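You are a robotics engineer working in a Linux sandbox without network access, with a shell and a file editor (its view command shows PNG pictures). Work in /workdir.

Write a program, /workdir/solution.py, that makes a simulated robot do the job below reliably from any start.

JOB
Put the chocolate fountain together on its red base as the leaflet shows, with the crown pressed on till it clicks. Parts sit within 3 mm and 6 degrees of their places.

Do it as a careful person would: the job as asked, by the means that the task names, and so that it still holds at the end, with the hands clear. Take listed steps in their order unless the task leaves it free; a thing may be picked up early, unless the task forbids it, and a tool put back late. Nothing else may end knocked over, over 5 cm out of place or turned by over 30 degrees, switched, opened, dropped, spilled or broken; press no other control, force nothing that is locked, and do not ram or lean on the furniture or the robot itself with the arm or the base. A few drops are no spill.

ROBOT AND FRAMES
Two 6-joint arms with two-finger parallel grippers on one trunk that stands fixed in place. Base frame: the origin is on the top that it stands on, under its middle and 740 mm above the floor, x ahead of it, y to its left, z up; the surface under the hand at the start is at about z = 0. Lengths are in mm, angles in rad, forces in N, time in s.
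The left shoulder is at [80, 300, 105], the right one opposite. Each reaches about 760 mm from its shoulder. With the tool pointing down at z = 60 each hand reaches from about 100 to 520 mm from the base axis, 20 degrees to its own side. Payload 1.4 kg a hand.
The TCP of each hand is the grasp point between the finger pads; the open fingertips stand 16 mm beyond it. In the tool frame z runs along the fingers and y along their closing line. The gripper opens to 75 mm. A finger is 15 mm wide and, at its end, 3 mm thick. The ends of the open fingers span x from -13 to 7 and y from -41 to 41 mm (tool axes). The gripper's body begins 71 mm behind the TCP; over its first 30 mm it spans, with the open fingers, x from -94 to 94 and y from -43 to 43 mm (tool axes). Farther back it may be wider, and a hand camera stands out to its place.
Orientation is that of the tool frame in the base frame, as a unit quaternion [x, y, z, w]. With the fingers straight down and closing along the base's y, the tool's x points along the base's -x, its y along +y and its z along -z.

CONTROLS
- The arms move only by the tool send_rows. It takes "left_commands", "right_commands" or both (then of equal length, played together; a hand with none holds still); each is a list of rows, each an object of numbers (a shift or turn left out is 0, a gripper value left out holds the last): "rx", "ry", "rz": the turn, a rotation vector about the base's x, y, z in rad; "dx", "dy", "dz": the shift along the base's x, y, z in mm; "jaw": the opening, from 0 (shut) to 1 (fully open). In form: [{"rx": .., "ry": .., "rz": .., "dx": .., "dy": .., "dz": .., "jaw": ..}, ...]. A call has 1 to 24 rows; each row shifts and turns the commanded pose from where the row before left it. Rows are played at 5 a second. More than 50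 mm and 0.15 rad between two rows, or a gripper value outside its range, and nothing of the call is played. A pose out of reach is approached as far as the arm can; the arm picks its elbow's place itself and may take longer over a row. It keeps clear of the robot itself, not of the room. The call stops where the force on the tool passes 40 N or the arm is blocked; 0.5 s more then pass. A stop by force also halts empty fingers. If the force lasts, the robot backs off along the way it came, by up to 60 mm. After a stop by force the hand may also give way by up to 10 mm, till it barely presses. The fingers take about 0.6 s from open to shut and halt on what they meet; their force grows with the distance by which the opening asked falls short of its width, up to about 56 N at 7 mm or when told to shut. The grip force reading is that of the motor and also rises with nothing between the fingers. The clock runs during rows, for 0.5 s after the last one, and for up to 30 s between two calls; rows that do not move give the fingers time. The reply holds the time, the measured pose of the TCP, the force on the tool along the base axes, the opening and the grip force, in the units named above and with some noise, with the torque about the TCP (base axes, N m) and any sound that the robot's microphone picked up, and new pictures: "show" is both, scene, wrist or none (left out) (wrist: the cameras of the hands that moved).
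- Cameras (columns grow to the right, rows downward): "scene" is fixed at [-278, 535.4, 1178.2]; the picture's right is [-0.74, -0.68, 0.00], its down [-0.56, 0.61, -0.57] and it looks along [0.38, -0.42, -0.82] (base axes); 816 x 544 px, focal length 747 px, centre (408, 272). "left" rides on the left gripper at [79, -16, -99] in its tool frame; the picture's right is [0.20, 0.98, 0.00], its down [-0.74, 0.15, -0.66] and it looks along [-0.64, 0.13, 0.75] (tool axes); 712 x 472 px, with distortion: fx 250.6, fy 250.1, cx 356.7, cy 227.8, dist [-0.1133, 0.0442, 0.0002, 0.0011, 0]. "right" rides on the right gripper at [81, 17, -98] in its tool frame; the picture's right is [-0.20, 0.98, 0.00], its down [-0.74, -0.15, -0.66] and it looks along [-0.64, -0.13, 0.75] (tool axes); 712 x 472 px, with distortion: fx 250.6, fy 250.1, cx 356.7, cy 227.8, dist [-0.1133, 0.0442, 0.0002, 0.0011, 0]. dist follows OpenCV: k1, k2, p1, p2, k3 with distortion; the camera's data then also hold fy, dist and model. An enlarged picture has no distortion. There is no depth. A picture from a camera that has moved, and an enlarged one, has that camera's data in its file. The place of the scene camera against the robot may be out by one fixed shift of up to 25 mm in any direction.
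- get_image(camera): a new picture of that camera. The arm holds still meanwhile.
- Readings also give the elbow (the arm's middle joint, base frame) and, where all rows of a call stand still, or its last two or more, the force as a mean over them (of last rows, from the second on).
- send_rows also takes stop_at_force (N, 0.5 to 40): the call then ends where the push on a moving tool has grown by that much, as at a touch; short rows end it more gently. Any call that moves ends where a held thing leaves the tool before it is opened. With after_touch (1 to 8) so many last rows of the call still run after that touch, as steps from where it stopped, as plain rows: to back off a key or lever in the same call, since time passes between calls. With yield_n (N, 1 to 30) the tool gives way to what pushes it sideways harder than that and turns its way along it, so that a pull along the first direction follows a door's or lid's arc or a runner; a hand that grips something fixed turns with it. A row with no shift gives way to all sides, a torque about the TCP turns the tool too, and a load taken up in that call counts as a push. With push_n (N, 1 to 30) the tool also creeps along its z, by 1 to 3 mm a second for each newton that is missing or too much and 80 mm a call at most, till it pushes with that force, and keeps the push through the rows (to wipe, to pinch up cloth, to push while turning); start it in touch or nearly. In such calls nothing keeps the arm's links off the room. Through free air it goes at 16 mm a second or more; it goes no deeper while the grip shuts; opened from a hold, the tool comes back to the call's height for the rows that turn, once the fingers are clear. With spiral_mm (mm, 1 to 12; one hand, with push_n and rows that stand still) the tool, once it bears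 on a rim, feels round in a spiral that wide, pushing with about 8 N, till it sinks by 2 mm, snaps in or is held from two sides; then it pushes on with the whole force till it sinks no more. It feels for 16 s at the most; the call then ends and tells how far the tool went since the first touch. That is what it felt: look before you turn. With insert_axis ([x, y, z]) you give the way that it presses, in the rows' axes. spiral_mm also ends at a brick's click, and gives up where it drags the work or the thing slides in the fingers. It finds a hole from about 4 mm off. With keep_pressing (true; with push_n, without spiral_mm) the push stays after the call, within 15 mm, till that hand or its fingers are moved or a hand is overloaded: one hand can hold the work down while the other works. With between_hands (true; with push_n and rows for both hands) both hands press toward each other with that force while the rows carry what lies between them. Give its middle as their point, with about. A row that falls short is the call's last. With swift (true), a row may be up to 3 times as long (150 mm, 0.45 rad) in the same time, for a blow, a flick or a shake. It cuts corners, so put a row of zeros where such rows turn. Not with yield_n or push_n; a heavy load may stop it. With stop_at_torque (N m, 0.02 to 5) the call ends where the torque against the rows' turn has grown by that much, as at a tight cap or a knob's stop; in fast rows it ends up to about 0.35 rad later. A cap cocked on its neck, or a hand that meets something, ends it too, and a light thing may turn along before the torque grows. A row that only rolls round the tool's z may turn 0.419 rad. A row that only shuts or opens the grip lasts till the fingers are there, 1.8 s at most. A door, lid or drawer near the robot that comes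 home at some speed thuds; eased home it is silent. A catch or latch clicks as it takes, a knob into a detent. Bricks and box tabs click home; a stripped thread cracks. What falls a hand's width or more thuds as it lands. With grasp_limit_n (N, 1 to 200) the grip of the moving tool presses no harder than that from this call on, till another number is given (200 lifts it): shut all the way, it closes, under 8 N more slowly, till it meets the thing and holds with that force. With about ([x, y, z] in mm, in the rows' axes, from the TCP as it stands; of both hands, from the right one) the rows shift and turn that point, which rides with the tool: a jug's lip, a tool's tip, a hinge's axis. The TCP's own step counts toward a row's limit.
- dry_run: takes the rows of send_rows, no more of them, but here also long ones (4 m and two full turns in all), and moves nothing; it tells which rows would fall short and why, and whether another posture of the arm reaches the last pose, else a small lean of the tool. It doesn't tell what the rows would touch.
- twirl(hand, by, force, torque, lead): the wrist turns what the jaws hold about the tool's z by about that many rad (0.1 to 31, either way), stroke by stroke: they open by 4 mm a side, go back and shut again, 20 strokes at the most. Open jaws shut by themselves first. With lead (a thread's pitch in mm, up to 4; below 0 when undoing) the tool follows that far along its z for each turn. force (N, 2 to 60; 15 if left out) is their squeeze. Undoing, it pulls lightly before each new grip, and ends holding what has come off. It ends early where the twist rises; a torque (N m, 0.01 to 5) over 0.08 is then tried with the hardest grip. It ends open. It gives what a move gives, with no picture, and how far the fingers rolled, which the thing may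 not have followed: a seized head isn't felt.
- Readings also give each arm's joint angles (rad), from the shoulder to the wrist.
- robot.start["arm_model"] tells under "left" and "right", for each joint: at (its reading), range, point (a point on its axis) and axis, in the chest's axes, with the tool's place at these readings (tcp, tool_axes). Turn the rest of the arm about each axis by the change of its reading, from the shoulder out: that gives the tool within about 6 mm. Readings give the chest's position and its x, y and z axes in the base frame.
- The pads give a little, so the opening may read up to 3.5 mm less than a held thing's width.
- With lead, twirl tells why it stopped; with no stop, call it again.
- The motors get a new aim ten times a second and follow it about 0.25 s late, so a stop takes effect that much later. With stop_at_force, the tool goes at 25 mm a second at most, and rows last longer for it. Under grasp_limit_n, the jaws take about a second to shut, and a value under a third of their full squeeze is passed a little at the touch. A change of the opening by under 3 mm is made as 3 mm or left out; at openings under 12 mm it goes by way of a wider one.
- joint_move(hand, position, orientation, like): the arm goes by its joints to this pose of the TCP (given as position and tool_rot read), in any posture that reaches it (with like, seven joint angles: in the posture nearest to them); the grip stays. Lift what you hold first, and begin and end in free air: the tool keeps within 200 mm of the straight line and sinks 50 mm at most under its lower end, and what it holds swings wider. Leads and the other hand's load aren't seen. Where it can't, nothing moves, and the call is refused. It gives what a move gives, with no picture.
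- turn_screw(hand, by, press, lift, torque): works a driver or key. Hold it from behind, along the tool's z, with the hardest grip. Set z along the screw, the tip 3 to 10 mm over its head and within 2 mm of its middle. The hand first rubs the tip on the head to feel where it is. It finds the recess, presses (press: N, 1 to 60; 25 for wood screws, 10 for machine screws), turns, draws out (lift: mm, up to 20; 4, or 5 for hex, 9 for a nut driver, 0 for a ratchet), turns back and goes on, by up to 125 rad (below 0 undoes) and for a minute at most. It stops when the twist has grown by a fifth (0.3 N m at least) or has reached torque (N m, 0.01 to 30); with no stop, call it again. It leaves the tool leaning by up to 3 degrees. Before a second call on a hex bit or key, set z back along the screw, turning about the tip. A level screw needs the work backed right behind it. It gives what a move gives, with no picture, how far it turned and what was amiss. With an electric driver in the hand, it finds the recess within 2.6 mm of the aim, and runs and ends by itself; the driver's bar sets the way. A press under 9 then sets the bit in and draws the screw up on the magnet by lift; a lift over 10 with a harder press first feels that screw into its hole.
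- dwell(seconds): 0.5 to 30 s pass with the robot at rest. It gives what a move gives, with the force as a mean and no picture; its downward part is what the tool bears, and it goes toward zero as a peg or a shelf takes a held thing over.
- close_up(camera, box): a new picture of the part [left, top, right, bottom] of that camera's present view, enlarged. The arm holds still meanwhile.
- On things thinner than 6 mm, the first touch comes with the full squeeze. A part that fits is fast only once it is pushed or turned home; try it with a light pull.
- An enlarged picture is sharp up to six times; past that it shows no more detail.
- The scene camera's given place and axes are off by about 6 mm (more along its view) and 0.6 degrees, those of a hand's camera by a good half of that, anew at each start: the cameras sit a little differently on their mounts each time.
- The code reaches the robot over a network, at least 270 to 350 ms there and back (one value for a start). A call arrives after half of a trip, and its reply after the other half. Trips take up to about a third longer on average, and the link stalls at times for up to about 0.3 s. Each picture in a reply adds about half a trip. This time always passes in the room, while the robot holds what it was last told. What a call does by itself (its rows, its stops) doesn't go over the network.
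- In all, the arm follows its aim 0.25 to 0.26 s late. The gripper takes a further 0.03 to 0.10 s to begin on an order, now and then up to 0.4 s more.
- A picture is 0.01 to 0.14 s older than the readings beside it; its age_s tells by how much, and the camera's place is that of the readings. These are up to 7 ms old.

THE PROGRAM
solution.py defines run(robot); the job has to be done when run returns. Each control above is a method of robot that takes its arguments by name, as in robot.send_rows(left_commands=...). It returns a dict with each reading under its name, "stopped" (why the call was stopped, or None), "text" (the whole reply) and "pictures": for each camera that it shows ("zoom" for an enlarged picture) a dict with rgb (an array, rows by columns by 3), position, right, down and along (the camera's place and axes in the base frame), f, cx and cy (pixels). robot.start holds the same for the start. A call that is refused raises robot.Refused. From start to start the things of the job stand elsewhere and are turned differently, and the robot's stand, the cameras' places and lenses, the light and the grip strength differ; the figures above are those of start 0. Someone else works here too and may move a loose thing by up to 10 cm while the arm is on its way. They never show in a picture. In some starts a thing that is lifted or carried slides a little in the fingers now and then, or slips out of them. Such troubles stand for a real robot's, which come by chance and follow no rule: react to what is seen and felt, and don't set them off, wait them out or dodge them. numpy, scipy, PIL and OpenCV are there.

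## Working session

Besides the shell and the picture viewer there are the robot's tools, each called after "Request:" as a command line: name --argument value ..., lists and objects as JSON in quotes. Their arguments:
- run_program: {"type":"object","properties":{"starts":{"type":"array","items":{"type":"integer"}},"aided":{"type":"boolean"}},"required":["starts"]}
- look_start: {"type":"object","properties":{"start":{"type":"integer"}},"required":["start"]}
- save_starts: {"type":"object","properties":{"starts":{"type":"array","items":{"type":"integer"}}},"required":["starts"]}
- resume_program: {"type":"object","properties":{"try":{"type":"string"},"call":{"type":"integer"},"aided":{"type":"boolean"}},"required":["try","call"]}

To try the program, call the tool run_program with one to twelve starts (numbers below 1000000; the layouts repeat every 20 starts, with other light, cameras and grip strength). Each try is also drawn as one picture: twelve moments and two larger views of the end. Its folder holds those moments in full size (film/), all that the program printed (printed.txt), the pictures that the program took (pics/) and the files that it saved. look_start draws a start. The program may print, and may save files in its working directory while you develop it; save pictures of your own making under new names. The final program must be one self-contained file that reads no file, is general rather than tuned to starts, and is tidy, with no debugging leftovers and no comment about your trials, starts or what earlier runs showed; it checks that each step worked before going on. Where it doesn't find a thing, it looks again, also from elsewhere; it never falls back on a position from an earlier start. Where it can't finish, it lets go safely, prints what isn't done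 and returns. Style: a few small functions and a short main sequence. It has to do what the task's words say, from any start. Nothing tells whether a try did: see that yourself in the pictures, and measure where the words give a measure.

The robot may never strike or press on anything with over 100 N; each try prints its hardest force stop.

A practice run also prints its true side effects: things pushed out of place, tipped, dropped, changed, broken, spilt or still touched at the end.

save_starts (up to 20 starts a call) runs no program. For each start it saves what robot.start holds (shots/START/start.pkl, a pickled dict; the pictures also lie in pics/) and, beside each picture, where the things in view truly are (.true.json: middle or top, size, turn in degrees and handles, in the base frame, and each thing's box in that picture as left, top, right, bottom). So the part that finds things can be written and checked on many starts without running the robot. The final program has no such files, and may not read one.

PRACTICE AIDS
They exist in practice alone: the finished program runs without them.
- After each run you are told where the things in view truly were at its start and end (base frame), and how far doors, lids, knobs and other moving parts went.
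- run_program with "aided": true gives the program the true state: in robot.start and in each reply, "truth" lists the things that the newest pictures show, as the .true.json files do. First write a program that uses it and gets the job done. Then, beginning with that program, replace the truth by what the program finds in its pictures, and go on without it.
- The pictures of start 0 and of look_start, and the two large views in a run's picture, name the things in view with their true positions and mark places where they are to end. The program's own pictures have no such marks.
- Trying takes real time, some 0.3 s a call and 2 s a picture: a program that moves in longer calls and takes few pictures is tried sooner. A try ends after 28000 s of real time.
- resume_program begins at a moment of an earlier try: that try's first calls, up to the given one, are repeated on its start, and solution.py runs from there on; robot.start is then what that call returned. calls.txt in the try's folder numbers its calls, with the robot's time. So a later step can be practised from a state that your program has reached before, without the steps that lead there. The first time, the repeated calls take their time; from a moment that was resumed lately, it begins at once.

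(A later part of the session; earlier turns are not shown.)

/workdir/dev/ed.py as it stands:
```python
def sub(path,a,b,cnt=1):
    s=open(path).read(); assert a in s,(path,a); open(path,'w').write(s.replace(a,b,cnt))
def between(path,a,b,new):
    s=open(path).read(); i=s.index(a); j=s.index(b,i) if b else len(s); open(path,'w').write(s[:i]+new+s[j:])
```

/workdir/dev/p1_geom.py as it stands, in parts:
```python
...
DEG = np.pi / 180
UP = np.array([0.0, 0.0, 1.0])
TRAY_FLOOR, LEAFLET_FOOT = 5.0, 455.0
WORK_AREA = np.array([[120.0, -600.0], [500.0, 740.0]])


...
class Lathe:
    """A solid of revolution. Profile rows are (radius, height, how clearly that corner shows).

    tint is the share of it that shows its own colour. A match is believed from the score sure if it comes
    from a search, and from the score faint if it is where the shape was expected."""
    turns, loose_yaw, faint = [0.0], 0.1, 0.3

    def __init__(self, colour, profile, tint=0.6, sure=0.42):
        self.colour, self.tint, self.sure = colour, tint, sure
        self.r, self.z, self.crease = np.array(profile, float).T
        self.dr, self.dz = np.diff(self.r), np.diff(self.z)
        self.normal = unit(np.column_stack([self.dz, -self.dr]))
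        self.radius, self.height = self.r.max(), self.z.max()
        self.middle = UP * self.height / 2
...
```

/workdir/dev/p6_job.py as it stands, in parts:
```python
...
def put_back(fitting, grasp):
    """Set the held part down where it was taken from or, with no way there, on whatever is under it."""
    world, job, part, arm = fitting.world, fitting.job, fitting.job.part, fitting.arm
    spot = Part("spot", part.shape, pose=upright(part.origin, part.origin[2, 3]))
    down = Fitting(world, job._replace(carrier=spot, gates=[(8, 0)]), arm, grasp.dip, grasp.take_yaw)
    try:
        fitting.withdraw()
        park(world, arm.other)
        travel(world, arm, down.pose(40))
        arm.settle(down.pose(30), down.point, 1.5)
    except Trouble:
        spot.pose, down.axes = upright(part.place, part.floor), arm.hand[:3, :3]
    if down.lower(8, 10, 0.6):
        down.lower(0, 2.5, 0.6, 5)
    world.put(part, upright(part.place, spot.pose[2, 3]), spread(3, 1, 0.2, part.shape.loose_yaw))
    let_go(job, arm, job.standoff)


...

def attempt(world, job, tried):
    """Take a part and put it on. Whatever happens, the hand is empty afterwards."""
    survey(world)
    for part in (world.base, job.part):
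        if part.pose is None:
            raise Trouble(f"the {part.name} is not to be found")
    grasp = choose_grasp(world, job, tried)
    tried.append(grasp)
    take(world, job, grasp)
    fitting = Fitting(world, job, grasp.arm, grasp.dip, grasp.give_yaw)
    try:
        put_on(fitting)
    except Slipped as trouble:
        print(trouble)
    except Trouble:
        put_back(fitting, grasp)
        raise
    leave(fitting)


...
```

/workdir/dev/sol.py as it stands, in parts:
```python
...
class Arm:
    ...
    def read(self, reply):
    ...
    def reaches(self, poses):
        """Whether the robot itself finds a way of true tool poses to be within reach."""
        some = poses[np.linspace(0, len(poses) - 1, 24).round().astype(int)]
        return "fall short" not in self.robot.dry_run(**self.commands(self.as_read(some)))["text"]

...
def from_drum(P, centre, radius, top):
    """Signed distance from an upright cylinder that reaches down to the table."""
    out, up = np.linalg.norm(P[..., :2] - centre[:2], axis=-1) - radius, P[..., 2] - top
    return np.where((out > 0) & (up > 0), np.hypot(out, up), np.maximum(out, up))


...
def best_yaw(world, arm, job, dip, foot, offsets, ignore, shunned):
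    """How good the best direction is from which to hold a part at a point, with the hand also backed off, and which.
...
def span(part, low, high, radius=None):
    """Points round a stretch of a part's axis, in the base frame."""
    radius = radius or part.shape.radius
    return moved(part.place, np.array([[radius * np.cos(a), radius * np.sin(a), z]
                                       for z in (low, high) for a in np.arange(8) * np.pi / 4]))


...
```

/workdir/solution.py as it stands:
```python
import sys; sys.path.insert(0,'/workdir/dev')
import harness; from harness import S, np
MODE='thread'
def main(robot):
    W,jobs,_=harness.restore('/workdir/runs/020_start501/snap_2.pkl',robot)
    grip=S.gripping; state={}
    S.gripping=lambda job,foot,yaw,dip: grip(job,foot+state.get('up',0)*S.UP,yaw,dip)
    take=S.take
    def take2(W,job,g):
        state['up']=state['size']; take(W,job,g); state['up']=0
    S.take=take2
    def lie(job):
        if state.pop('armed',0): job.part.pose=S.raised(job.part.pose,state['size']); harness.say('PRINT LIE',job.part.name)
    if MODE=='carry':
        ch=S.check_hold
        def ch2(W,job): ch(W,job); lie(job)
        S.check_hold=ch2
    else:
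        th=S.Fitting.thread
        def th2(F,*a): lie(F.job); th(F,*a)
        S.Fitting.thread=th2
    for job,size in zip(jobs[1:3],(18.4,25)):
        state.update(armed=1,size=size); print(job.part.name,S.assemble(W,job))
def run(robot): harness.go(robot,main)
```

```bash
cd /workdir/dev; mkdir -p old/v7; cp p?_*.py sol.py old/v7/; python3 - <<'E'
import ast,re,collections
src=open('sol.py').read(); t=ast.parse(src)
words=collections.Counter(re.findall(r'[A-Za-z_]\w*',src))
for n in ast.walk(t):
    if isinstance(n,(ast.FunctionDef,ast.ClassDef)) and words[n.name]<2: print('unused def',n.name)
    if isinstance(n,ast.FunctionDef):
        loads={x.id for x in ast.walk(n) if isinstance(x,ast.Name) and isinstance(x.ctx,ast.Load)}
        stores={x.id for x in ast.walk(n) if isinstance(x,ast.Name) and isinstance(x.ctx,ast.Store)}|{a.arg for a in n.args.args}
        u=stores-loads-{'_','self'}
        if u: print(n.name,'unused',u)
al={x.attr for x in ast.walk(t) if isinstance(x,ast.Attribute) and isinstance(x.ctx,ast.Load)}
st={x.attr for x in ast.walk(t) if isinstance(x,ast.Attribute) and isinstance(x.ctx,ast.Store)}
print('attrs never read',st-al)
for n in t.body:
    if isinstance(n,ast.Assign):
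        for x in ast.walk(n.targets[0]):
            if isinstance(x,ast.Name) and words[x.id]<2: print('unused const',x.id)
print(sorted([(n.end_lineno-n.lineno+1,n.name) for n in ast.walk(t) if isinstance(n,ast.FunctionDef)])[-8:])
E
grep -n '.\{121,\}' p?_*.py; cat build.sh
```

```text
unused def run
outline unused {'eye'}
hides unused {'eye'}
attrs never read set()
[(18, 'attempt'), (18, 'put_on'), (18, 'side_views'), (20, 'likely_places'), (20, 'rough_guesses'), (20, 'thread'), (22, '__init__'), (33, 'take')]
p1_geom.py:121:        self.drums = [(r, z) for r, z in zip(self.r, self.z) if not ((self.r >= r) & (self.z >= z) & (self.r + self.z > r + z)).any()]
p1_geom.py:193:        out, along = np.column_stack([np.cos(a), np.sin(a), 0 * a]), np.column_stack([-np.sin(a), np.cos(a), rise + 0 * a])
p1_geom.py:244:    return Lathe("pale", [(18, 18, 0), (radius - 1.5, 0, 0), (radius, 0, 1), (radius - 2, 6, 0), (0.61 * radius + 8.25, 17, 0),
p1_geom.py:257:SLEEVE = Lathe("red", [(16.4, 0, 0), (19.9, 0, 0), (20.6, 0.7, 0.3), (20.6, 30, 1), (16.4, 30, 1), (16.4, 0, 0)], tint=0.9)
p3_arm.py:56:        """How far postures are from the joints' ends and, with 200 mm counting as 1, from full stretch and self-contact."""
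p3_arm.py:62:        upper, fore, whole = (np.linalg.norm(points[..., a, :] - points[..., b, :], axis=-1) for a, b in ((1, 2), (2, 3), (1, 3)))
p3_arm.py:120:        return {self.side + "_commands": [dict(zip(("dx", "dy", "dz", "rx", "ry", "rz"), step), **jaw) for step in steps]}
p5_plan.py:8:HAND_BALLS = np.array([[-42, 0, -125, 42], [-42, 0, -165, 45], [88, 0, -108, 30], [55, 0, -110, 20], [20, 0, -110, 20], [42, 0, -50, 0]]
p5_plan.py:37:    gaps = [from_drum(P, np.zeros(2), 45, 900), np.maximum(LEAFLET_FOOT + 0.35 * P[..., 2] - P[..., 0], P[..., 2] - 270),
p5_plan.py:60:    """A route's end lifted and brought within a range of reach, its fingers raised toward the level if the arm needs that."""
p5_plan.py:71:    for reach, height in sorted(product(reaches, (0, 170, 230, 275, 310, 345)), key=lambda way: reaches[way[0]] + way[1]):
p5_plan.py:182:    """The arm, the dip and the directions for taking and placing a part that leave the most room and differ from those tried."""
p5_plan.py:189:        give = best_yaw(world, arm, job, dip, carrier + job.seat * UP, [(0, 0), (60, 0), (0, job.hover - job.seat)], stack,
p6_job.py:208:        points = np.vstack([span(job.part, 0, min(job.part.shape.height, 110)), span(job.carrier, height - 55, height, 25)])
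p6_job.py:382:    return snapped and abs(sits[2, 3] - job.seat) < 2.5 and np.linalg.norm(sits[:2, 3]) < 3 and sits[2, 2] > np.cos(5 * DEG)
#!/bin/bash
cd /workdir/dev; cat p1_geom.py p2_view.py p3_arm.py p4_world.py $(ls p5_*.py p6_*.py 2>/dev/null) > sol.py
```

```bash
cd /workdir/dev; python3 - <<'E'
from ed import sub
sub('p1_geom.py','''        self.drums = [(r, z) for r, z in zip(self.r, self.z) if not ((self.r >= r) & (self.z >= z) & (self.r + self.z > r + z)).any()]
''','''        self.drums = [(r, z) for r, z in zip(self.r, self.z)
                      if not ((self.r >= r) & (self.z >= z) & (self.r + self.z > r + z)).any()]
''')
sub('p1_geom.py','''        out, along = np.column_stack([np.cos(a), np.sin(a), 0 * a]), np.column_stack([-np.sin(a), np.cos(a), rise + 0 * a])
''','''        out = np.column_stack([np.cos(a), np.sin(a), 0 * a])
        along = np.column_stack([-np.sin(a), np.cos(a), rise + 0 * a])
''')
sub('p1_geom.py','''(radius - 2, 6, 0), (0.61 * radius + 8.25, 17, 0),
                          (20.5, 24, 0.5), (20.5, 34, 1), (16.5, 34, 1), (16.5, 18, 1), (18, 18, 0)])''','''(radius - 2, 6, 0),
                          (0.61 * radius + 8.25, 17, 0), (20.5, 24, 0.5), (20.5, 34, 1), (16.5, 34, 1),
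                          (16.5, 18, 1), (18, 18, 0)])''')
sub('p1_geom.py','''(16.4, 30, 1), (16.4, 0, 0)], tint=0.9)''','''(16.4, 30, 1), (16.4, 0, 0)],
               tint=0.9)''')
sub('p1_geom.py','''    from a search, and from the score faint if it is where the shape was expected."""''','''    from a search, and from the score faint if it is where the shape was expected.
    drums are the upright cylinders, as (radius, height), that together enclose it."""''')
sub('p3_arm.py','''"""How far postures are from the joints' ends and, with 200 mm counting as 1, from full stretch and self-contact."""''','''"""How far postures are from the joints' ends, from full stretch and from self-contact; 200 mm count as 1."""''')
sub('p3_arm.py','''        upper, fore, whole = (np.linalg.norm(points[..., a, :] - points[..., b, :], axis=-1) for a, b in ((1, 2), (2, 3), (1, 3)))
''','''        upper, fore, whole = (np.linalg.norm(points[..., a, :] - points[..., b, :], axis=-1)
                              for a, b in ((1, 2), (2, 3), (1, 3)))
''')
sub('p3_arm.py','''        return {self.side + "_commands": [dict(zip(("dx", "dy", "dz", "rx", "ry", "rz"), step), **jaw) for step in steps]}
''','''        rows = [dict(zip(("dx", "dy", "dz", "rx", "ry", "rz"), step), **jaw) for step in steps]
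        return {self.side + "_commands": rows}
''')
sub('p5_plan.py','''[55, 0, -110, 20], [20, 0, -110, 20], [42, 0, -50, 0]]
''','''[55, 0, -110, 20],
                       [20, 0, -110, 20], [42, 0, -50, 0]]
''')
sub('p5_plan.py','''    gaps = [from_drum(P, np.zeros(2), 45, 900), np.maximum(LEAFLET_FOOT + 0.35 * P[..., 2] - P[..., 0], P[..., 2] - 270),
            np.where(np.arange(len(radii)) < count, from_drum(P, arm.chain.foot, 55, 140), 99)]
''','''    trunk = from_drum(P, np.zeros(2), 45, 900)
    far_side = np.maximum(FAR_SIDE + 0.35 * P[..., 2] - P[..., 0], P[..., 2] - 270)
    own_foot = np.where(np.arange(len(radii)) < count, from_drum(P, arm.chain.foot, 55, 140), 99)
    gaps = [trunk, far_side, own_foot]
''')
sub('p1_geom.py','''TRAY_FLOOR, LEAFLET_FOOT = 5.0, 455.0
WORK_AREA = np.array([[120.0, -600.0], [500.0, 740.0]])
''','''TRAY_FLOOR = 5.0
FAR_SIDE = 455.0  # the hands keep out of the table beyond this, to spare the leaflet
WORK_AREA = np.array([[120.0, -600.0], [500.0, 740.0]])  # where parts are sought: all that the hands can reach
''')
sub('p5_plan.py','''"""A route's end lifted and brought within a range of reach, its fingers raised toward the level if the arm needs that."""''','''"""A route's end lifted and brought within a range of reach, the fingers raised if the arm needs that."""''')
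sub('p5_plan.py','''    for reach, height in sorted(product(reaches, (0, 170, 230, 275, 310, 345)), key=lambda way: reaches[way[0]] + way[1]):
''','''    heights = 0, 170, 230, 275, 310, 345
    for reach, height in sorted(product(reaches, heights), key=lambda way: reaches[way[0]] + way[1]):
''')
sub('p5_plan.py','''"""The arm, the dip and the directions for taking and placing a part that leave the most room and differ from those tried."""''','''"""The arm, dip and directions for taking and placing a part that leave most room and differ from those tried."""''')
sub('p5_plan.py','''        give = best_yaw(world, arm, job, dip, carrier + job.seat * UP, [(0, 0), (60, 0), (0, job.hover - job.seat)], stack,
                        [grasp.give_yaw for grasp in own])''','''        give = best_yaw(world, arm, job, dip, carrier + job.seat * UP, [(0, 0), (60, 0), (0, job.hover - job.seat)],
                        stack, [grasp.give_yaw for grasp in own])''')
sub('p6_job.py','''        points = np.vstack([span(job.part, 0, min(job.part.shape.height, 110)), span(job.carrier, height - 55, height, 25)])
''','''        points = np.vstack([span(job.part, 0, min(job.part.shape.height, 110)),
                            span(job.carrier, height - 55, height, 25)])
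''')
sub('p6_job.py','''    return snapped and abs(sits[2, 3] - job.seat) < 2.5 and np.linalg.norm(sits[:2, 3]) < 3 and sits[2, 2] > np.cos(5 * DEG)
''','''    straight = sits[2, 2] > np.cos(5 * DEG)
    return snapped and straight and abs(sits[2, 3] - job.seat) < 2.5 and np.linalg.norm(sits[:2, 3]) < 3
''')
E
grep -l LEAFLET_FOOT *.py; bash build.sh; grep -n '.\{121,\}' sol.py; python3 -c "import sol; print('ok')"; head -25 sol.py; timeout 550 python3 t_sim.py "range(117,120)" 1 2>&1 | tail -8
```

```text
sol.py
ok
"""Put the chocolate fountain together on its red base, in the leaflet's order.

Every part is round, so it is found and followed by fitting its outline in the hand cameras' pictures.
One Kalman filter holds the parts' poses together with the arms' and cameras' errors.
Lengths are in mm, angles in rad, poses are 4 x 4 matrices, twists are (shift, turn).
"""
from collections import namedtuple
from contextlib import suppress
from itertools import product

import cv2
import numpy as np
from scipy.spatial import ConvexHull
from scipy.spatial.distance import cdist
from scipy.spatial.transform import Rotation

DEG = np.pi / 180
UP = np.array([0.0, 0.0, 1.0])
TRAY_FLOOR = 5.0
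FAR_SIDE = 455.0  # the hands keep out of the table beyond this, to spare the leaflet
WORK_AREA = np.array([[120.0, -600.0], [500.0, 740.0]])  # where parts are sought: all that the hands can reach


class Trouble(Exception):
    """A step did not work."""
17 150 7s rows 1390 l42/28 r36/34 l29/-5 r33/66 l37/-86 l37/-41 l41/-60 l37/44 l52/58 | 
18 150 7s rows 1370 l42/36 r36/34 l29/-5 r33/66 l37/-86 l37/-40 l41/-60 l37/38 l52/51 | 
19 -50 6s rows 1252 l42/-25 r36/22 r29/45 r33/33 r37/-12 r37/-26 r41/-24 l37/37 l47/50 | 
```

```bash
cd /workdir/dev; python3 - <<'E'
from ed import sub
sub('p6_job.py','''    except Trouble:
        put_back(fitting, grasp)
        raise
''','''    except (Trouble, world.robot.Refused):
        put_back(fitting, grasp)
        raise
''')
sub('p6_job.py','''            attempt(world, job, tried)
        except Trouble as trouble:
''','''            attempt(world, job, tried)
        except (Trouble, world.robot.Refused) as trouble:
''')
E
bash build.sh; python3 -c "import sol; print('ok')"; cp wrapper.py ../solution.py; cat ../solution.py
```

```text
ok
import sys; sys.path.insert(0,'/workdir/dev')
import harness
def run(robot): harness.go(robot)
```

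Request:
run_program --starts '[600,601,602,603,604,605,606,607,608,609,610,611]'

```text
start 600: the program ran to its end; ended at 1094 s after 695 calls; force stops 0; side effects: none; picture: runs/023_start600/film.png
truly, at the start (base frame, mm): red fountain base middle [290.0, -50.0, 54.0], turned -90.0 degrees; steel fountain basin middle [303.0, 179.0, 24.0], turned 179.0 degrees; white spiral auger middle [375.0, -290.0, 88.0], turned 180.0 degrees; cream fountain tower middle [375.0, -213.0, 100.0], turned -180.0 degrees; large steel tier middle [260.0, -403.0, 22.0], turned -180.0 degrees; red spacer sleeve middle [375.0, -365.0, 20.0], turned -180.0 degrees; middle steel tier middle [258.0, -250.0, 22.0], turned -180.0 degrees; red spacer sleeve middle [375.0, -438.0, 20.0], turned 180.0 degrees; small steel tier middle [360.0, 338.0, 22.0], turned 179.0 degrees; cream fountain crown middle [245.0, 340.0, 20.0], turned 179.0 degrees; brown tower tray middle [300.0, -325.0, 12.0], turned -180.0 degrees; brown basin tray middle [304.0, 239.0, 7.0], turned 179.0 degrees; fountain leaflet middle [565.0, 46.0, 133.0], turned -88.0 degrees; yellow t-shirt middle [345.0, 245.0, -223.0], its own corners (two of the hem, then the upper outer ends) [[140.0, 396.0, -223.0], [140.0, 94.0, -222.0], [446.0, 15.0, -222.0], [446.0, 475.0, -222.0]], the middle of its top edge [525.0, 245.0, -223.0], 100% lying open
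truly, at the end (base frame, mm): red fountain base middle [290.0, -50.0, 54.0], turned -90.0 degrees; steel fountain basin middle [289.0, -50.0, 89.0], turned 148.0 degrees; cream fountain tower middle [289.0, -49.0, 169.0], turned -178.0 degrees; large steel tier middle [290.0, -49.0, 138.0], turned -149.0 degrees; middle steel tier middle [289.0, -49.0, 184.0], turned -106.0 degrees; small steel tier middle [288.0, -49.0, 230.0], turned 86.0 degrees; cream fountain crown middle [289.0, -49.0, 264.0], turned 78.0 degrees; brown tower tray middle [301.0, -325.0, 12.0], turned 180.0 degrees; brown basin tray middle [304.0, 239.0, 7.0], turned 179.0 degrees
[54] the basin slipped out of the fingers
[695] The fountain is put together.
real 1803 cpu 114 pics 171

start 601: the program ran to its end; ended at 1007 s after 686 calls; force stops 0; side effects: none; picture: runs/023_start601/film.png
truly, at the start (base frame, mm): red fountain base middle [290.0, -50.0, 54.0], turned -90.0 degrees; steel fountain basin middle [308.0, 178.0, 24.0], turned 178.0 degrees; white spiral auger middle [375.0, -290.0, 88.0], turned 180.0 degrees; cream fountain tower middle [375.0, -213.0, 100.0], turned -180.0 degrees; large steel tier middle [260.0, -403.0, 22.0], turned -180.0 degrees; red spacer sleeve middle [375.0, -365.0, 20.0], turned -180.0 degrees; middle steel tier middle [258.0, -250.0, 22.0], turned -180.0 degrees; red spacer sleeve middle [375.0, -438.0, 20.0], turned 180.0 degrees; small steel tier middle [368.0, 336.0, 22.0], turned 178.0 degrees; cream fountain crown middle [253.0, 339.0, 20.0], turned 178.0 degrees; brown tower tray middle [300.0, -325.0, 12.0], turned -180.0 degrees; brown basin tray middle [310.0, 238.0, 7.0], turned 178.0 degrees; fountain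 leaflet middle [565.0, -101.0, 133.0], turned -94.0 degrees
truly, at the end (base frame, mm): red fountain base middle [290.0, -50.0, 54.0], turned -90.0 degrees; steel fountain basin middle [291.0, -50.0, 89.0], turned 148.0 degrees; cream fountain tower middle [290.0, -50.0, 169.0], turned 179.0 degrees; large steel tier middle [291.0, -51.0, 138.0], turned -92.0 degrees; middle steel tier middle [290.0, -51.0, 184.0], turned -109.0 degrees; small steel tier middle [290.0, -51.0, 230.0], turned 86.0 degrees; cream fountain crown middle [290.0, -50.0, 264.0], turned 80.0 degrees; brown tower tray middle [300.0, -325.0, 12.0], turned 180.0 degrees; brown basin tray middle [310.0, 238.0, 7.0], turned 178.0 degrees
[686] The fountain is put together.
real 1693 cpu 106 pics 164

start 602: the program ran to its end; ended at 1177 s after 752 calls; force stops 0; side effects: none; picture: runs/023_start602/film.png
truly, at the start (base frame, mm): red fountain base middle [290.0, 200.0, 54.0], turned -90.0 degrees; steel fountain basin middle [332.0, 430.0, 24.0], turned -173.0 degrees; white spiral auger middle [375.0, -40.0, 88.0], turned 180.0 degrees; cream fountain tower middle [375.0, 37.0, 100.0], turned -180.0 degrees; large steel tier middle [260.0, -153.0, 22.0], turned -180.0 degrees; red spacer sleeve middle [375.0, -115.0, 20.0], turned -180.0 degrees; middle steel tier middle [258.0, 0.0, 22.0], turned -180.0 degrees; red spacer sleeve middle [375.0, -188.0, 20.0], turned 180.0 degrees; small steel tier middle [368.0, 596.0, 22.0], turned -173.0 degrees; cream fountain crown middle [253.0, 582.0, 20.0], turned -173.0 degrees; fountain leaflet middle [583.0, 175.0, 133.0], turned -90.0 degrees; brown basin tray middle [325.0, 490.0, 7.0], turned -173.0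 degrees; brown tower tray middle [300.0, -75.0, 12.0], turned -180.0 degrees
truly, at the end (base frame, mm): red fountain base middle [290.0, 200.0, 54.0], turned -90.0 degrees; steel fountain basin middle [289.0, 200.0, 89.0], turned 168.0 degrees; cream fountain tower middle [289.0, 200.0, 169.0], turned 138.0 degrees; large steel tier middle [288.0, 200.0, 138.0], turned 173.0 degrees; middle steel tier middle [289.0, 201.0, 184.0], turned -177.0 degrees; small steel tier middle [289.0, 201.0, 230.0], turned 130.0 degrees; cream fountain crown middle [289.0, 200.0, 264.0], turned 110.0 degrees; brown basin tray middle [325.0, 490.0, 7.0], turned -173.0 degrees
[752] The fountain is put together.
real 1908 cpu 112 pics 180

start 603: the program ran to its end; ended at 1237 s after 798 calls; force stops 0; side effects: none; picture: runs/023_start603/film.png
truly, at the start (base frame, mm): red fountain base middle [290.0, -50.0, 54.0], turned -90.0 degrees; steel fountain basin middle [310.0, 210.0, 24.0], turned 179.0 degrees; white spiral auger middle [375.0, -290.0, 88.0], turned 180.0 degrees; cream fountain tower middle [375.0, -213.0, 100.0], turned -180.0 degrees; large steel tier middle [260.0, -403.0, 22.0], turned -180.0 degrees; red spacer sleeve middle [375.0, -365.0, 20.0], turned -180.0 degrees; middle steel tier middle [258.0, -250.0, 22.0], turned -180.0 degrees; red spacer sleeve middle [375.0, -438.0, 20.0], turned 180.0 degrees; small steel tier middle [369.0, 369.0, 22.0], turned 179.0 degrees; cream fountain crown middle [254.0, 371.0, 20.0], turned 179.0 degrees; brown basin tray middle [312.0, 270.0, 7.0], turned 179.0 degrees; brown tower tray middle [300.0, -325.0, 12.0], turned -180.0 degrees; fountain leaflet middle [586.0, -37.0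, 133.0], turned -88.0 degrees
truly, at the end (base frame, mm): cream fountain tower middle [291.0, -50.0, 169.0], turned -178.0 degrees; middle steel tier middle [292.0, -50.0, 184.0], turned -106.0 degrees; small steel tier middle [291.0, -50.0, 230.0], turned 84.0 degrees; cream fountain crown middle [291.0, -50.0, 264.0], turned 60.0 degrees; brown tower tray middle [300.0, -325.0, 12.0], turned 180.0 degrees; brown basin tray middle [312.0, 270.0, 7.0], turned 179.0 degrees
[798] The fountain is put together.
real 2007 cpu 125 pics 183

start 604: the program ran to its end; ended at 1030 s after 693 calls; force stops 0; side effects: none; picture: runs/023_start604/film.png
truly, at the start (base frame, mm): red fountain base middle [290.0, -50.0, 54.0], turned -90.0 degrees; steel fountain basin middle [329.0, 193.0, 24.0], turned -173.0 degrees; white spiral auger middle [375.0, -290.0, 88.0], turned 180.0 degrees; cream fountain tower middle [375.0, -213.0, 100.0], turned -180.0 degrees; large steel tier middle [260.0, -403.0, 22.0], turned -180.0 degrees; red spacer sleeve middle [375.0, -365.0, 20.0], turned -180.0 degrees; middle steel tier middle [258.0, -250.0, 22.0], turned -180.0 degrees; red spacer sleeve middle [375.0, -438.0, 20.0], turned 180.0 degrees; small steel tier middle [364.0, 359.0, 22.0], turned -173.0 degrees; cream fountain crown middle [249.0, 345.0, 20.0], turned -173.0 degrees; brown basin tray middle [322.0, 253.0, 7.0], turned -173.0 degrees; brown tower tray middle [300.0, -325.0, 12.0], turned -180.0 degrees; fountain leaflet middle [586.0, -42.0, 133.0], turned -93.0 degrees; yellow t-shirt middle [345.0, 245.0, -223.0], its own corners (two of the hem, then the upper outer ends) [[140.0, 396.0, -223.0], [140.0, 94.0, -222.0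], [446.0, 15.0, -222.0], [446.0, 475.0, -222.0]], the middle of its top edge [525.0, 245.0, -223.0], 100% lying open
truly, at the end (base frame, mm): red fountain base middle [290.0, -50.0, 54.0], turned -90.0 degrees; steel fountain basin middle [291.0, -50.0, 89.0], turned 153.0 degrees; cream fountain tower middle [291.0, -51.0, 169.0], turned 179.0 degrees; large steel tier middle [291.0, -51.0, 138.0], turned -156.0 degrees; middle steel tier middle [291.0, -51.0, 184.0], turned 174.0 degrees; red spacer sleeve middle [291.0, -51.0, 216.0], turned -111.0 degrees; small steel tier middle [292.0, -50.0, 230.0], turned 93.0 degrees; cream fountain crown middle [291.0, -51.0, 264.0], turned 90.0 degrees; brown tower tray middle [300.0, -325.0, 12.0], turned 180.0 degrees; brown basin tray middle [322.0, 253.0, 7.0], turned -173.0 degrees
[693] The fountain is put together.
real 1759 cpu 104 pics 160

start 605: the program ran to its end; ended at 988 s after 473 calls; force stops 0; side effects: none; picture: runs/023_start605/film.png
truly, at the start (base frame, mm): red fountain base middle [290.0, 150.0, 54.0], turned -90.0 degrees; steel fountain basin middle [300.0, 365.0, 24.0], turned 180.0 degrees; white spiral auger middle [375.0, -90.0, 88.0], turned 180.0 degrees; cream fountain tower middle [375.0, -13.0, 100.0], turned -180.0 degrees; large steel tier middle [260.0, -203.0, 22.0], turned -180.0 degrees; red spacer sleeve middle [375.0, -165.0, 20.0], turned -180.0 degrees; middle steel tier middle [258.0, -50.0, 22.0], turned -180.0 degrees; red spacer sleeve middle [375.0, -238.0, 20.0], turned 180.0 degrees; small steel tier middle [355.0, 525.0, 22.0], turned -180.0 degrees; cream fountain crown middle [240.0, 525.0, 20.0], turned 180.0 degrees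; brown basin tray middle [300.0, 425.0, 7.0], turned -180.0 degrees; fountain leaflet middle [558.0, 132.0, 133.0], turned -90.0 degrees; brown tower tray middle [300.0, -125.0, 12.0], turned -180.0 degrees
truly, at the end (base frame, mm): red fountain base middle [290.0, 150.0, 54.0], turned -90.0 degrees; steel fountain basin middle [300.0, 365.0, 24.0], turned 180.0 degrees; white spiral auger middle [375.0, -90.0, 88.0], turned 180.0 degrees; cream fountain tower middle [375.0, -13.0, 100.0], turned -180.0 degrees; large steel tier middle [260.0, -203.0, 22.0], turned -180.0 degrees; red spacer sleeve middle [375.0, -165.0, 20.0], turned -180.0 degrees; middle steel tier middle [258.0, -50.0, 22.0], turned -180.0 degrees; red spacer sleeve middle [375.0, -238.0, 20.0], turned 180.0 degrees; small steel tier middle [355.0, 525.0, 22.0], turned -180.0 degrees; cream fountain crown middle [240.0, 525.0, 20.0], turned 180.0 degrees; brown basin tray middle [300.0, 425.0, 7.0], turned -180.0 degrees; brown tower tray middle [300.0, -125.0, 12.0], turned -180.0 degrees
[92] the basin is not to be found
[168] the basin is not to be found
[243] the basin is not to be found
[319] the basin is not to be found
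[395] the basin is not to be found
[471] the basin is not to be found
[473] Not in place: basin, auger, tower, large tier, first sleeve, middle tier, second sleeve, small tier, crown
real 1070 cpu 183 pics 141

start 606: the program ran to its end; ended at 1120 s after 733 calls; force stops 0; side effects: none; picture: runs/023_start606/film.png
truly, at the start (base frame, mm): red fountain base middle [290.0, -50.0, 54.0], turned -90.0 degrees; steel fountain basin middle [307.0, 195.0, 24.0], turned 179.0 degrees; white spiral auger middle [375.0, -290.0, 88.0], turned 180.0 degrees; cream fountain tower middle [375.0, -213.0, 100.0], turned -180.0 degrees; large steel tier middle [260.0, -403.0, 22.0], turned -180.0 degrees; red spacer sleeve middle [375.0, -365.0, 20.0], turned -180.0 degrees; middle steel tier middle [258.0, -250.0, 22.0], turned -180.0 degrees; red spacer sleeve middle [375.0, -438.0, 20.0], turned 180.0 degrees; small steel tier middle [365.0, 354.0, 22.0], turned 179.0 degrees; cream fountain crown middle [250.0, 356.0, 20.0], turned 179.0 degrees; brown basin tray middle [308.0, 255.0, 7.0], turned 179.0 degrees; brown tower tray middle [300.0, -325.0, 12.0], turned -180.0 degrees; fountain leaflet middle [569.0, 29.0, 133.0], turned -95.0 degrees
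truly, at the end (base frame, mm): red fountain base middle [290.0, -50.0, 54.0], turned -90.0 degrees; steel fountain basin middle [289.0, -50.0, 89.0], turned 136.0 degrees; cream fountain tower middle [289.0, -50.0, 169.0], turned -177.0 degrees; large steel tier middle [289.0, -50.0, 138.0], turned -164.0 degrees; middle steel tier middle [289.0, -50.0, 184.0], turned -106.0 degrees; small steel tier middle [289.0, -50.0, 230.0], turned 82.0 degrees; cream fountain crown middle [289.0, -50.0, 264.0], turned 68.0 degrees; brown tower tray middle [300.0, -325.0, 12.0], turned 180.0 degrees; brown basin tray middle [308.0, 255.0, 7.0], turned 179.0 degrees
[733] The fountain is put together.
real 1822 cpu 113 pics 174

start 607: the program ran to its end; ended at 1461 s after 1011 calls; force stops 0; side effects: none; picture: runs/023_start607/film.png
truly, at the start (base frame, mm): red fountain base middle [290.0, 150.0, 54.0], turned -90.0 degrees; steel fountain basin middle [307.0, 397.0, 24.0], turned 178.0 degrees; white spiral auger middle [375.0, -90.0, 88.0], turned 180.0 degrees; cream fountain tower middle [375.0, -13.0, 100.0], turned -180.0 degrees; large steel tier middle [260.0, -203.0, 22.0], turned -180.0 degrees; red spacer sleeve middle [375.0, -165.0, 20.0], turned -180.0 degrees; middle steel tier middle [258.0, -50.0, 22.0], turned -180.0 degrees; red spacer sleeve middle [375.0, -238.0, 20.0], turned 180.0 degrees; small steel tier middle [369.0, 554.0, 22.0], turned 178.0 degrees; cream fountain crown middle [254.0, 559.0, 20.0], turned 178.0 degrees; fountain leaflet middle [583.0, 219.0, 133.0], turned -88.0 degrees; brown basin tray middle [309.0, 457.0, 7.0], turned 178.0 degrees; brown tower tray middle [300.0, -125.0, 12.0],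 turned -180.0 degrees; folded red t-shirt middle [496.0, -299.0, -195.0], turned -89.0 degrees; folded red t-shirt middle [492.0, -306.0, -215.0], turned -91.0 degrees; folded grey jeans middle [222.0, -302.0, -186.0], turned -89.0 degrees
truly, at the end (base frame, mm): red fountain base middle [290.0, 149.0, 54.0], turned -90.0 degrees; steel fountain basin middle [290.0, 150.0, 89.0], turned 103.0 degrees; cream fountain tower middle [290.0, 150.0, 169.0], turned 118.0 degrees; large steel tier middle [289.0, 149.0, 138.0], turned -102.0 degrees; middle steel tier middle [290.0, 150.0, 184.0], turned 179.0 degrees; small steel tier middle [289.0, 150.0, 230.0], turned 92.0 degrees; cream fountain crown middle [290.0, 150.0, 264.0], turned 89.0 degrees; brown basin tray middle [309.0, 457.0, 7.0], turned 178.0 degrees; brown tower tray middle [300.0, -125.0, 12.0], turned -180.0 degrees; fountain leaflet middle [583.0, 219.0, 133.0], turned -88.0 degrees
[1011] The fountain is put together.
real 2523 cpu 151 pics 244

start 608: the program ran to its end; ended at 1035 s after 684 calls; force stops 0; side effects: none; picture: runs/023_start608/film.png
truly, at the start (base frame, mm): red fountain base middle [290.0, 100.0, 54.0], turned -90.0 degrees; steel fountain basin middle [318.0, 333.0, 24.0], turned -176.0 degrees; white spiral auger middle [375.0, -140.0, 88.0], turned 180.0 degrees; cream fountain tower middle [375.0, -63.0, 100.0], turned -180.0 degrees; large steel tier middle [260.0, -253.0, 22.0], turned -180.0 degrees; red spacer sleeve middle [375.0, -215.0, 20.0], turned -180.0 degrees; middle steel tier middle [258.0, -100.0, 22.0], turned -180.0 degrees; red spacer sleeve middle [375.0, -288.0, 20.0], turned 180.0 degrees; small steel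 tier middle [362.0, 496.0, 22.0], turned -176.0 degrees; cream fountain crown middle [248.0, 489.0, 20.0], turned -176.0 degrees; brown basin tray middle [314.0, 393.0, 7.0], turned -176.0 degrees; brown tower tray middle [300.0, -175.0, 12.0], turned -180.0 degrees; fountain leaflet middle [563.0, 124.0, 133.0], turned -91.0 degrees
truly, at the end (base frame, mm): red fountain base middle [290.0, 100.0, 54.0], turned -90.0 degrees; steel fountain basin middle [289.0, 100.0, 89.0], turned 127.0 degrees; cream fountain tower middle [289.0, 100.0, 169.0], turned -167.0 degrees; large steel tier middle [288.0, 100.0, 138.0], turned -173.0 degrees; middle steel tier middle [288.0, 100.0, 184.0], turned -166.0 degrees; small steel tier middle [289.0, 100.0, 230.0], turned 99.0 degrees; cream fountain crown middle [289.0, 100.0, 264.0], turned 97.0 degrees; brown basin tray middle [314.0, 393.0, 7.0], turned -176.0 degrees; brown tower tray middle [300.0, -175.0, 12.0], turned 180.0 degrees
[684] The fountain is put together.
real 1693 cpu 107 pics 167

start 609: the program ran to its end; ended at 1093 s after 711 calls; force stops 0; side effects: none; picture: runs/023_start609/film.png
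truly, at the start (base frame, mm): red fountain base middle [290.0, -50.0, 54.0], turned -90.0 degrees; steel fountain basin middle [304.0, 180.0, 24.0], turned 179.0 degrees; white spiral auger middle [375.0, -290.0, 88.0], turned 180.0 degrees; cream fountain tower middle [375.0, -213.0, 100.0], turned -180.0 degrees; large steel tier middle [260.0, -403.0, 22.0], turned -180.0 degrees; red spacer sleeve middle [375.0, -365.0, 20.0], turned -180.0 degrees; middle steel tier middle [258.0, -250.0, 22.0], turned -180.0 degrees; red spacer sleeve middle [375.0, -438.0, 20.0], turned 180.0 degrees; small steel tier middle [361.0, 339.0, 22.0], turned 179.0 degrees; cream fountain crown middle [246.0, 341.0, 20.0], turned 179.0 degrees; brown basin tray middle [304.0, 240.0, 7.0], turned 179.0 degrees; brown tower tray middle [300.0, -325.0, 12.0], turned -180.0 degrees; fountain leaflet middle [594.0, -19.0, 133.0], turned -90.0 degrees
truly, at the end (base frame, mm): red fountain base middle [290.0, -50.0, 54.0], turned -90.0 degrees; steel fountain basin middle [290.0, -51.0, 89.0], turned 127.0 degrees; cream fountain tower middle [290.0, -51.0, 169.0], turned -177.0 degrees; large steel tier middle [290.0, -51.0, 138.0], turned -153.0 degrees; middle steel tier middle [290.0, -52.0, 184.0], turned -178.0 degrees; small steel tier middle [291.0, -51.0, 230.0], turned 81.0 degrees; cream fountain crown middle [290.0, -51.0, 264.0], turned 69.0 degrees; brown tower tray middle [300.0, -325.0, 12.0], turned 180.0 degrees; brown basin tray middle [304.0, 240.0, 7.0], turned 179.0 degrees
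[711] The fountain is put together.
real 1870 cpu 114 pics 169

start 610: the program ran to its end; ended at 1043 s after 684 calls; force stops 0; side effects: none; picture: runs/023_start610/film.png
truly, at the start (base frame, mm): red fountain base middle [290.0, -50.0, 54.0], turned -90.0 degrees; steel fountain basin middle [312.0, 222.0, 24.0], turned 180.0 degrees; white spiral auger middle [375.0, -290.0, 88.0], turned 180.0 degrees; cream fountain tower middle [375.0, -213.0, 100.0], turned -180.0 degrees; large steel tier middle [260.0, -403.0, 22.0], turned -180.0 degrees; red spacer sleeve middle [375.0, -365.0, 20.0], turned -180.0 degrees; middle steel tier middle [258.0, -250.0, 22.0], turned -180.0 degrees; red spacer sleeve middle [375.0, -438.0, 20.0], turned 180.0 degrees; small steel tier middle [369.0, 381.0, 22.0], turned 180.0 degrees; cream fountain crown middle [254.0, 382.0, 20.0], turned 180.0 degrees; brown basin tray middle [313.0, 282.0, 7.0], turned 180.0 degrees; brown tower tray middle [300.0, -325.0, 12.0], turned -180.0 degrees; fountain leaflet middle [569.0, 17.0, 133.0], turned -86.0 degrees
truly, at the end (base frame, mm): red fountain base middle [290.0, -50.0, 54.0], turned -90.0 degrees; steel fountain basin middle [290.0, -51.0, 89.0], turned 119.0 degrees; cream fountain tower middle [290.0, -52.0, 169.0], turned -179.0 degrees; large steel tier middle [290.0, -52.0, 138.0], turned -167.0 degrees; middle steel tier middle [290.0, -52.0, 184.0], turned 172.0 degrees; small steel tier middle [291.0, -52.0, 230.0], turned 87.0 degrees; cream fountain crown middle [290.0, -52.0, 264.0], turned 59.0 degrees; brown tower tray middle [300.0, -325.0, 12.0], turned 180.0 degrees; brown basin tray middle [313.0, 282.0, 7.0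], turned 180.0 degrees
[684] The fountain is put together.
real 1761 cpu 112 pics 169

start 611: the program ran to its end; ended at 1077 s after 708 calls; force stops 0; side effects: none; picture: runs/023_start611/film.png
truly, at the start (base frame, mm): red fountain base middle [290.0, -50.0, 54.0], turned -90.0 degrees; steel fountain basin middle [300.0, 165.0, 24.0], turned 180.0 degrees; white spiral auger middle [375.0, -290.0, 88.0], turned 180.0 degrees; cream fountain tower middle [375.0, -213.0, 100.0], turned -180.0 degrees; large steel tier middle [260.0, -403.0, 22.0], turned -180.0 degrees; red spacer sleeve middle [375.0, -365.0, 20.0], turned -180.0 degrees; middle steel tier middle [258.0, -250.0, 22.0], turned -180.0 degrees; red spacer sleeve middle [375.0, -438.0, 20.0], turned 180.0 degrees; small steel tier middle [355.0, 325.0, 22.0], turned -180.0 degrees; cream fountain crown middle [240.0, 325.0, 20.0], turned 180.0 degrees; brown tower tray middle [300.0, -325.0, 12.0], turned -180.0 degrees; brown basin tray middle [300.0, 225.0, 7.0], turned -180.0 degrees; fountain leaflet middle [583.0, -56.0, 133.0], turned -95.0 degrees
truly, at the end (base frame, mm): red fountain base middle [290.0, -50.0, 54.0], turned -90.0 degrees; steel fountain basin middle [290.0, -49.0, 89.0], turned 163.0 degrees; cream fountain tower middle [290.0, -49.0, 169.0], turned -179.0 degrees; large steel tier middle [290.0, -50.0, 138.0], turned -153.0 degrees; middle steel tier middle [290.0, -50.0, 184.0], turned -106.0 degrees; small steel tier middle [290.0, -49.0, 230.0], turned 88.0 degrees; cream fountain crown middle [290.0, -49.0, 264.0], turned 75.0 degrees; brown tower tray middle [300.0, -325.0, 12.0], turned 180.0 degrees; brown basin tray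 middle [300.0, 225.0, 7.0], turned -180.0 degrees
[708] The fountain is put together.
real 1736 cpu 108 pics 161
```

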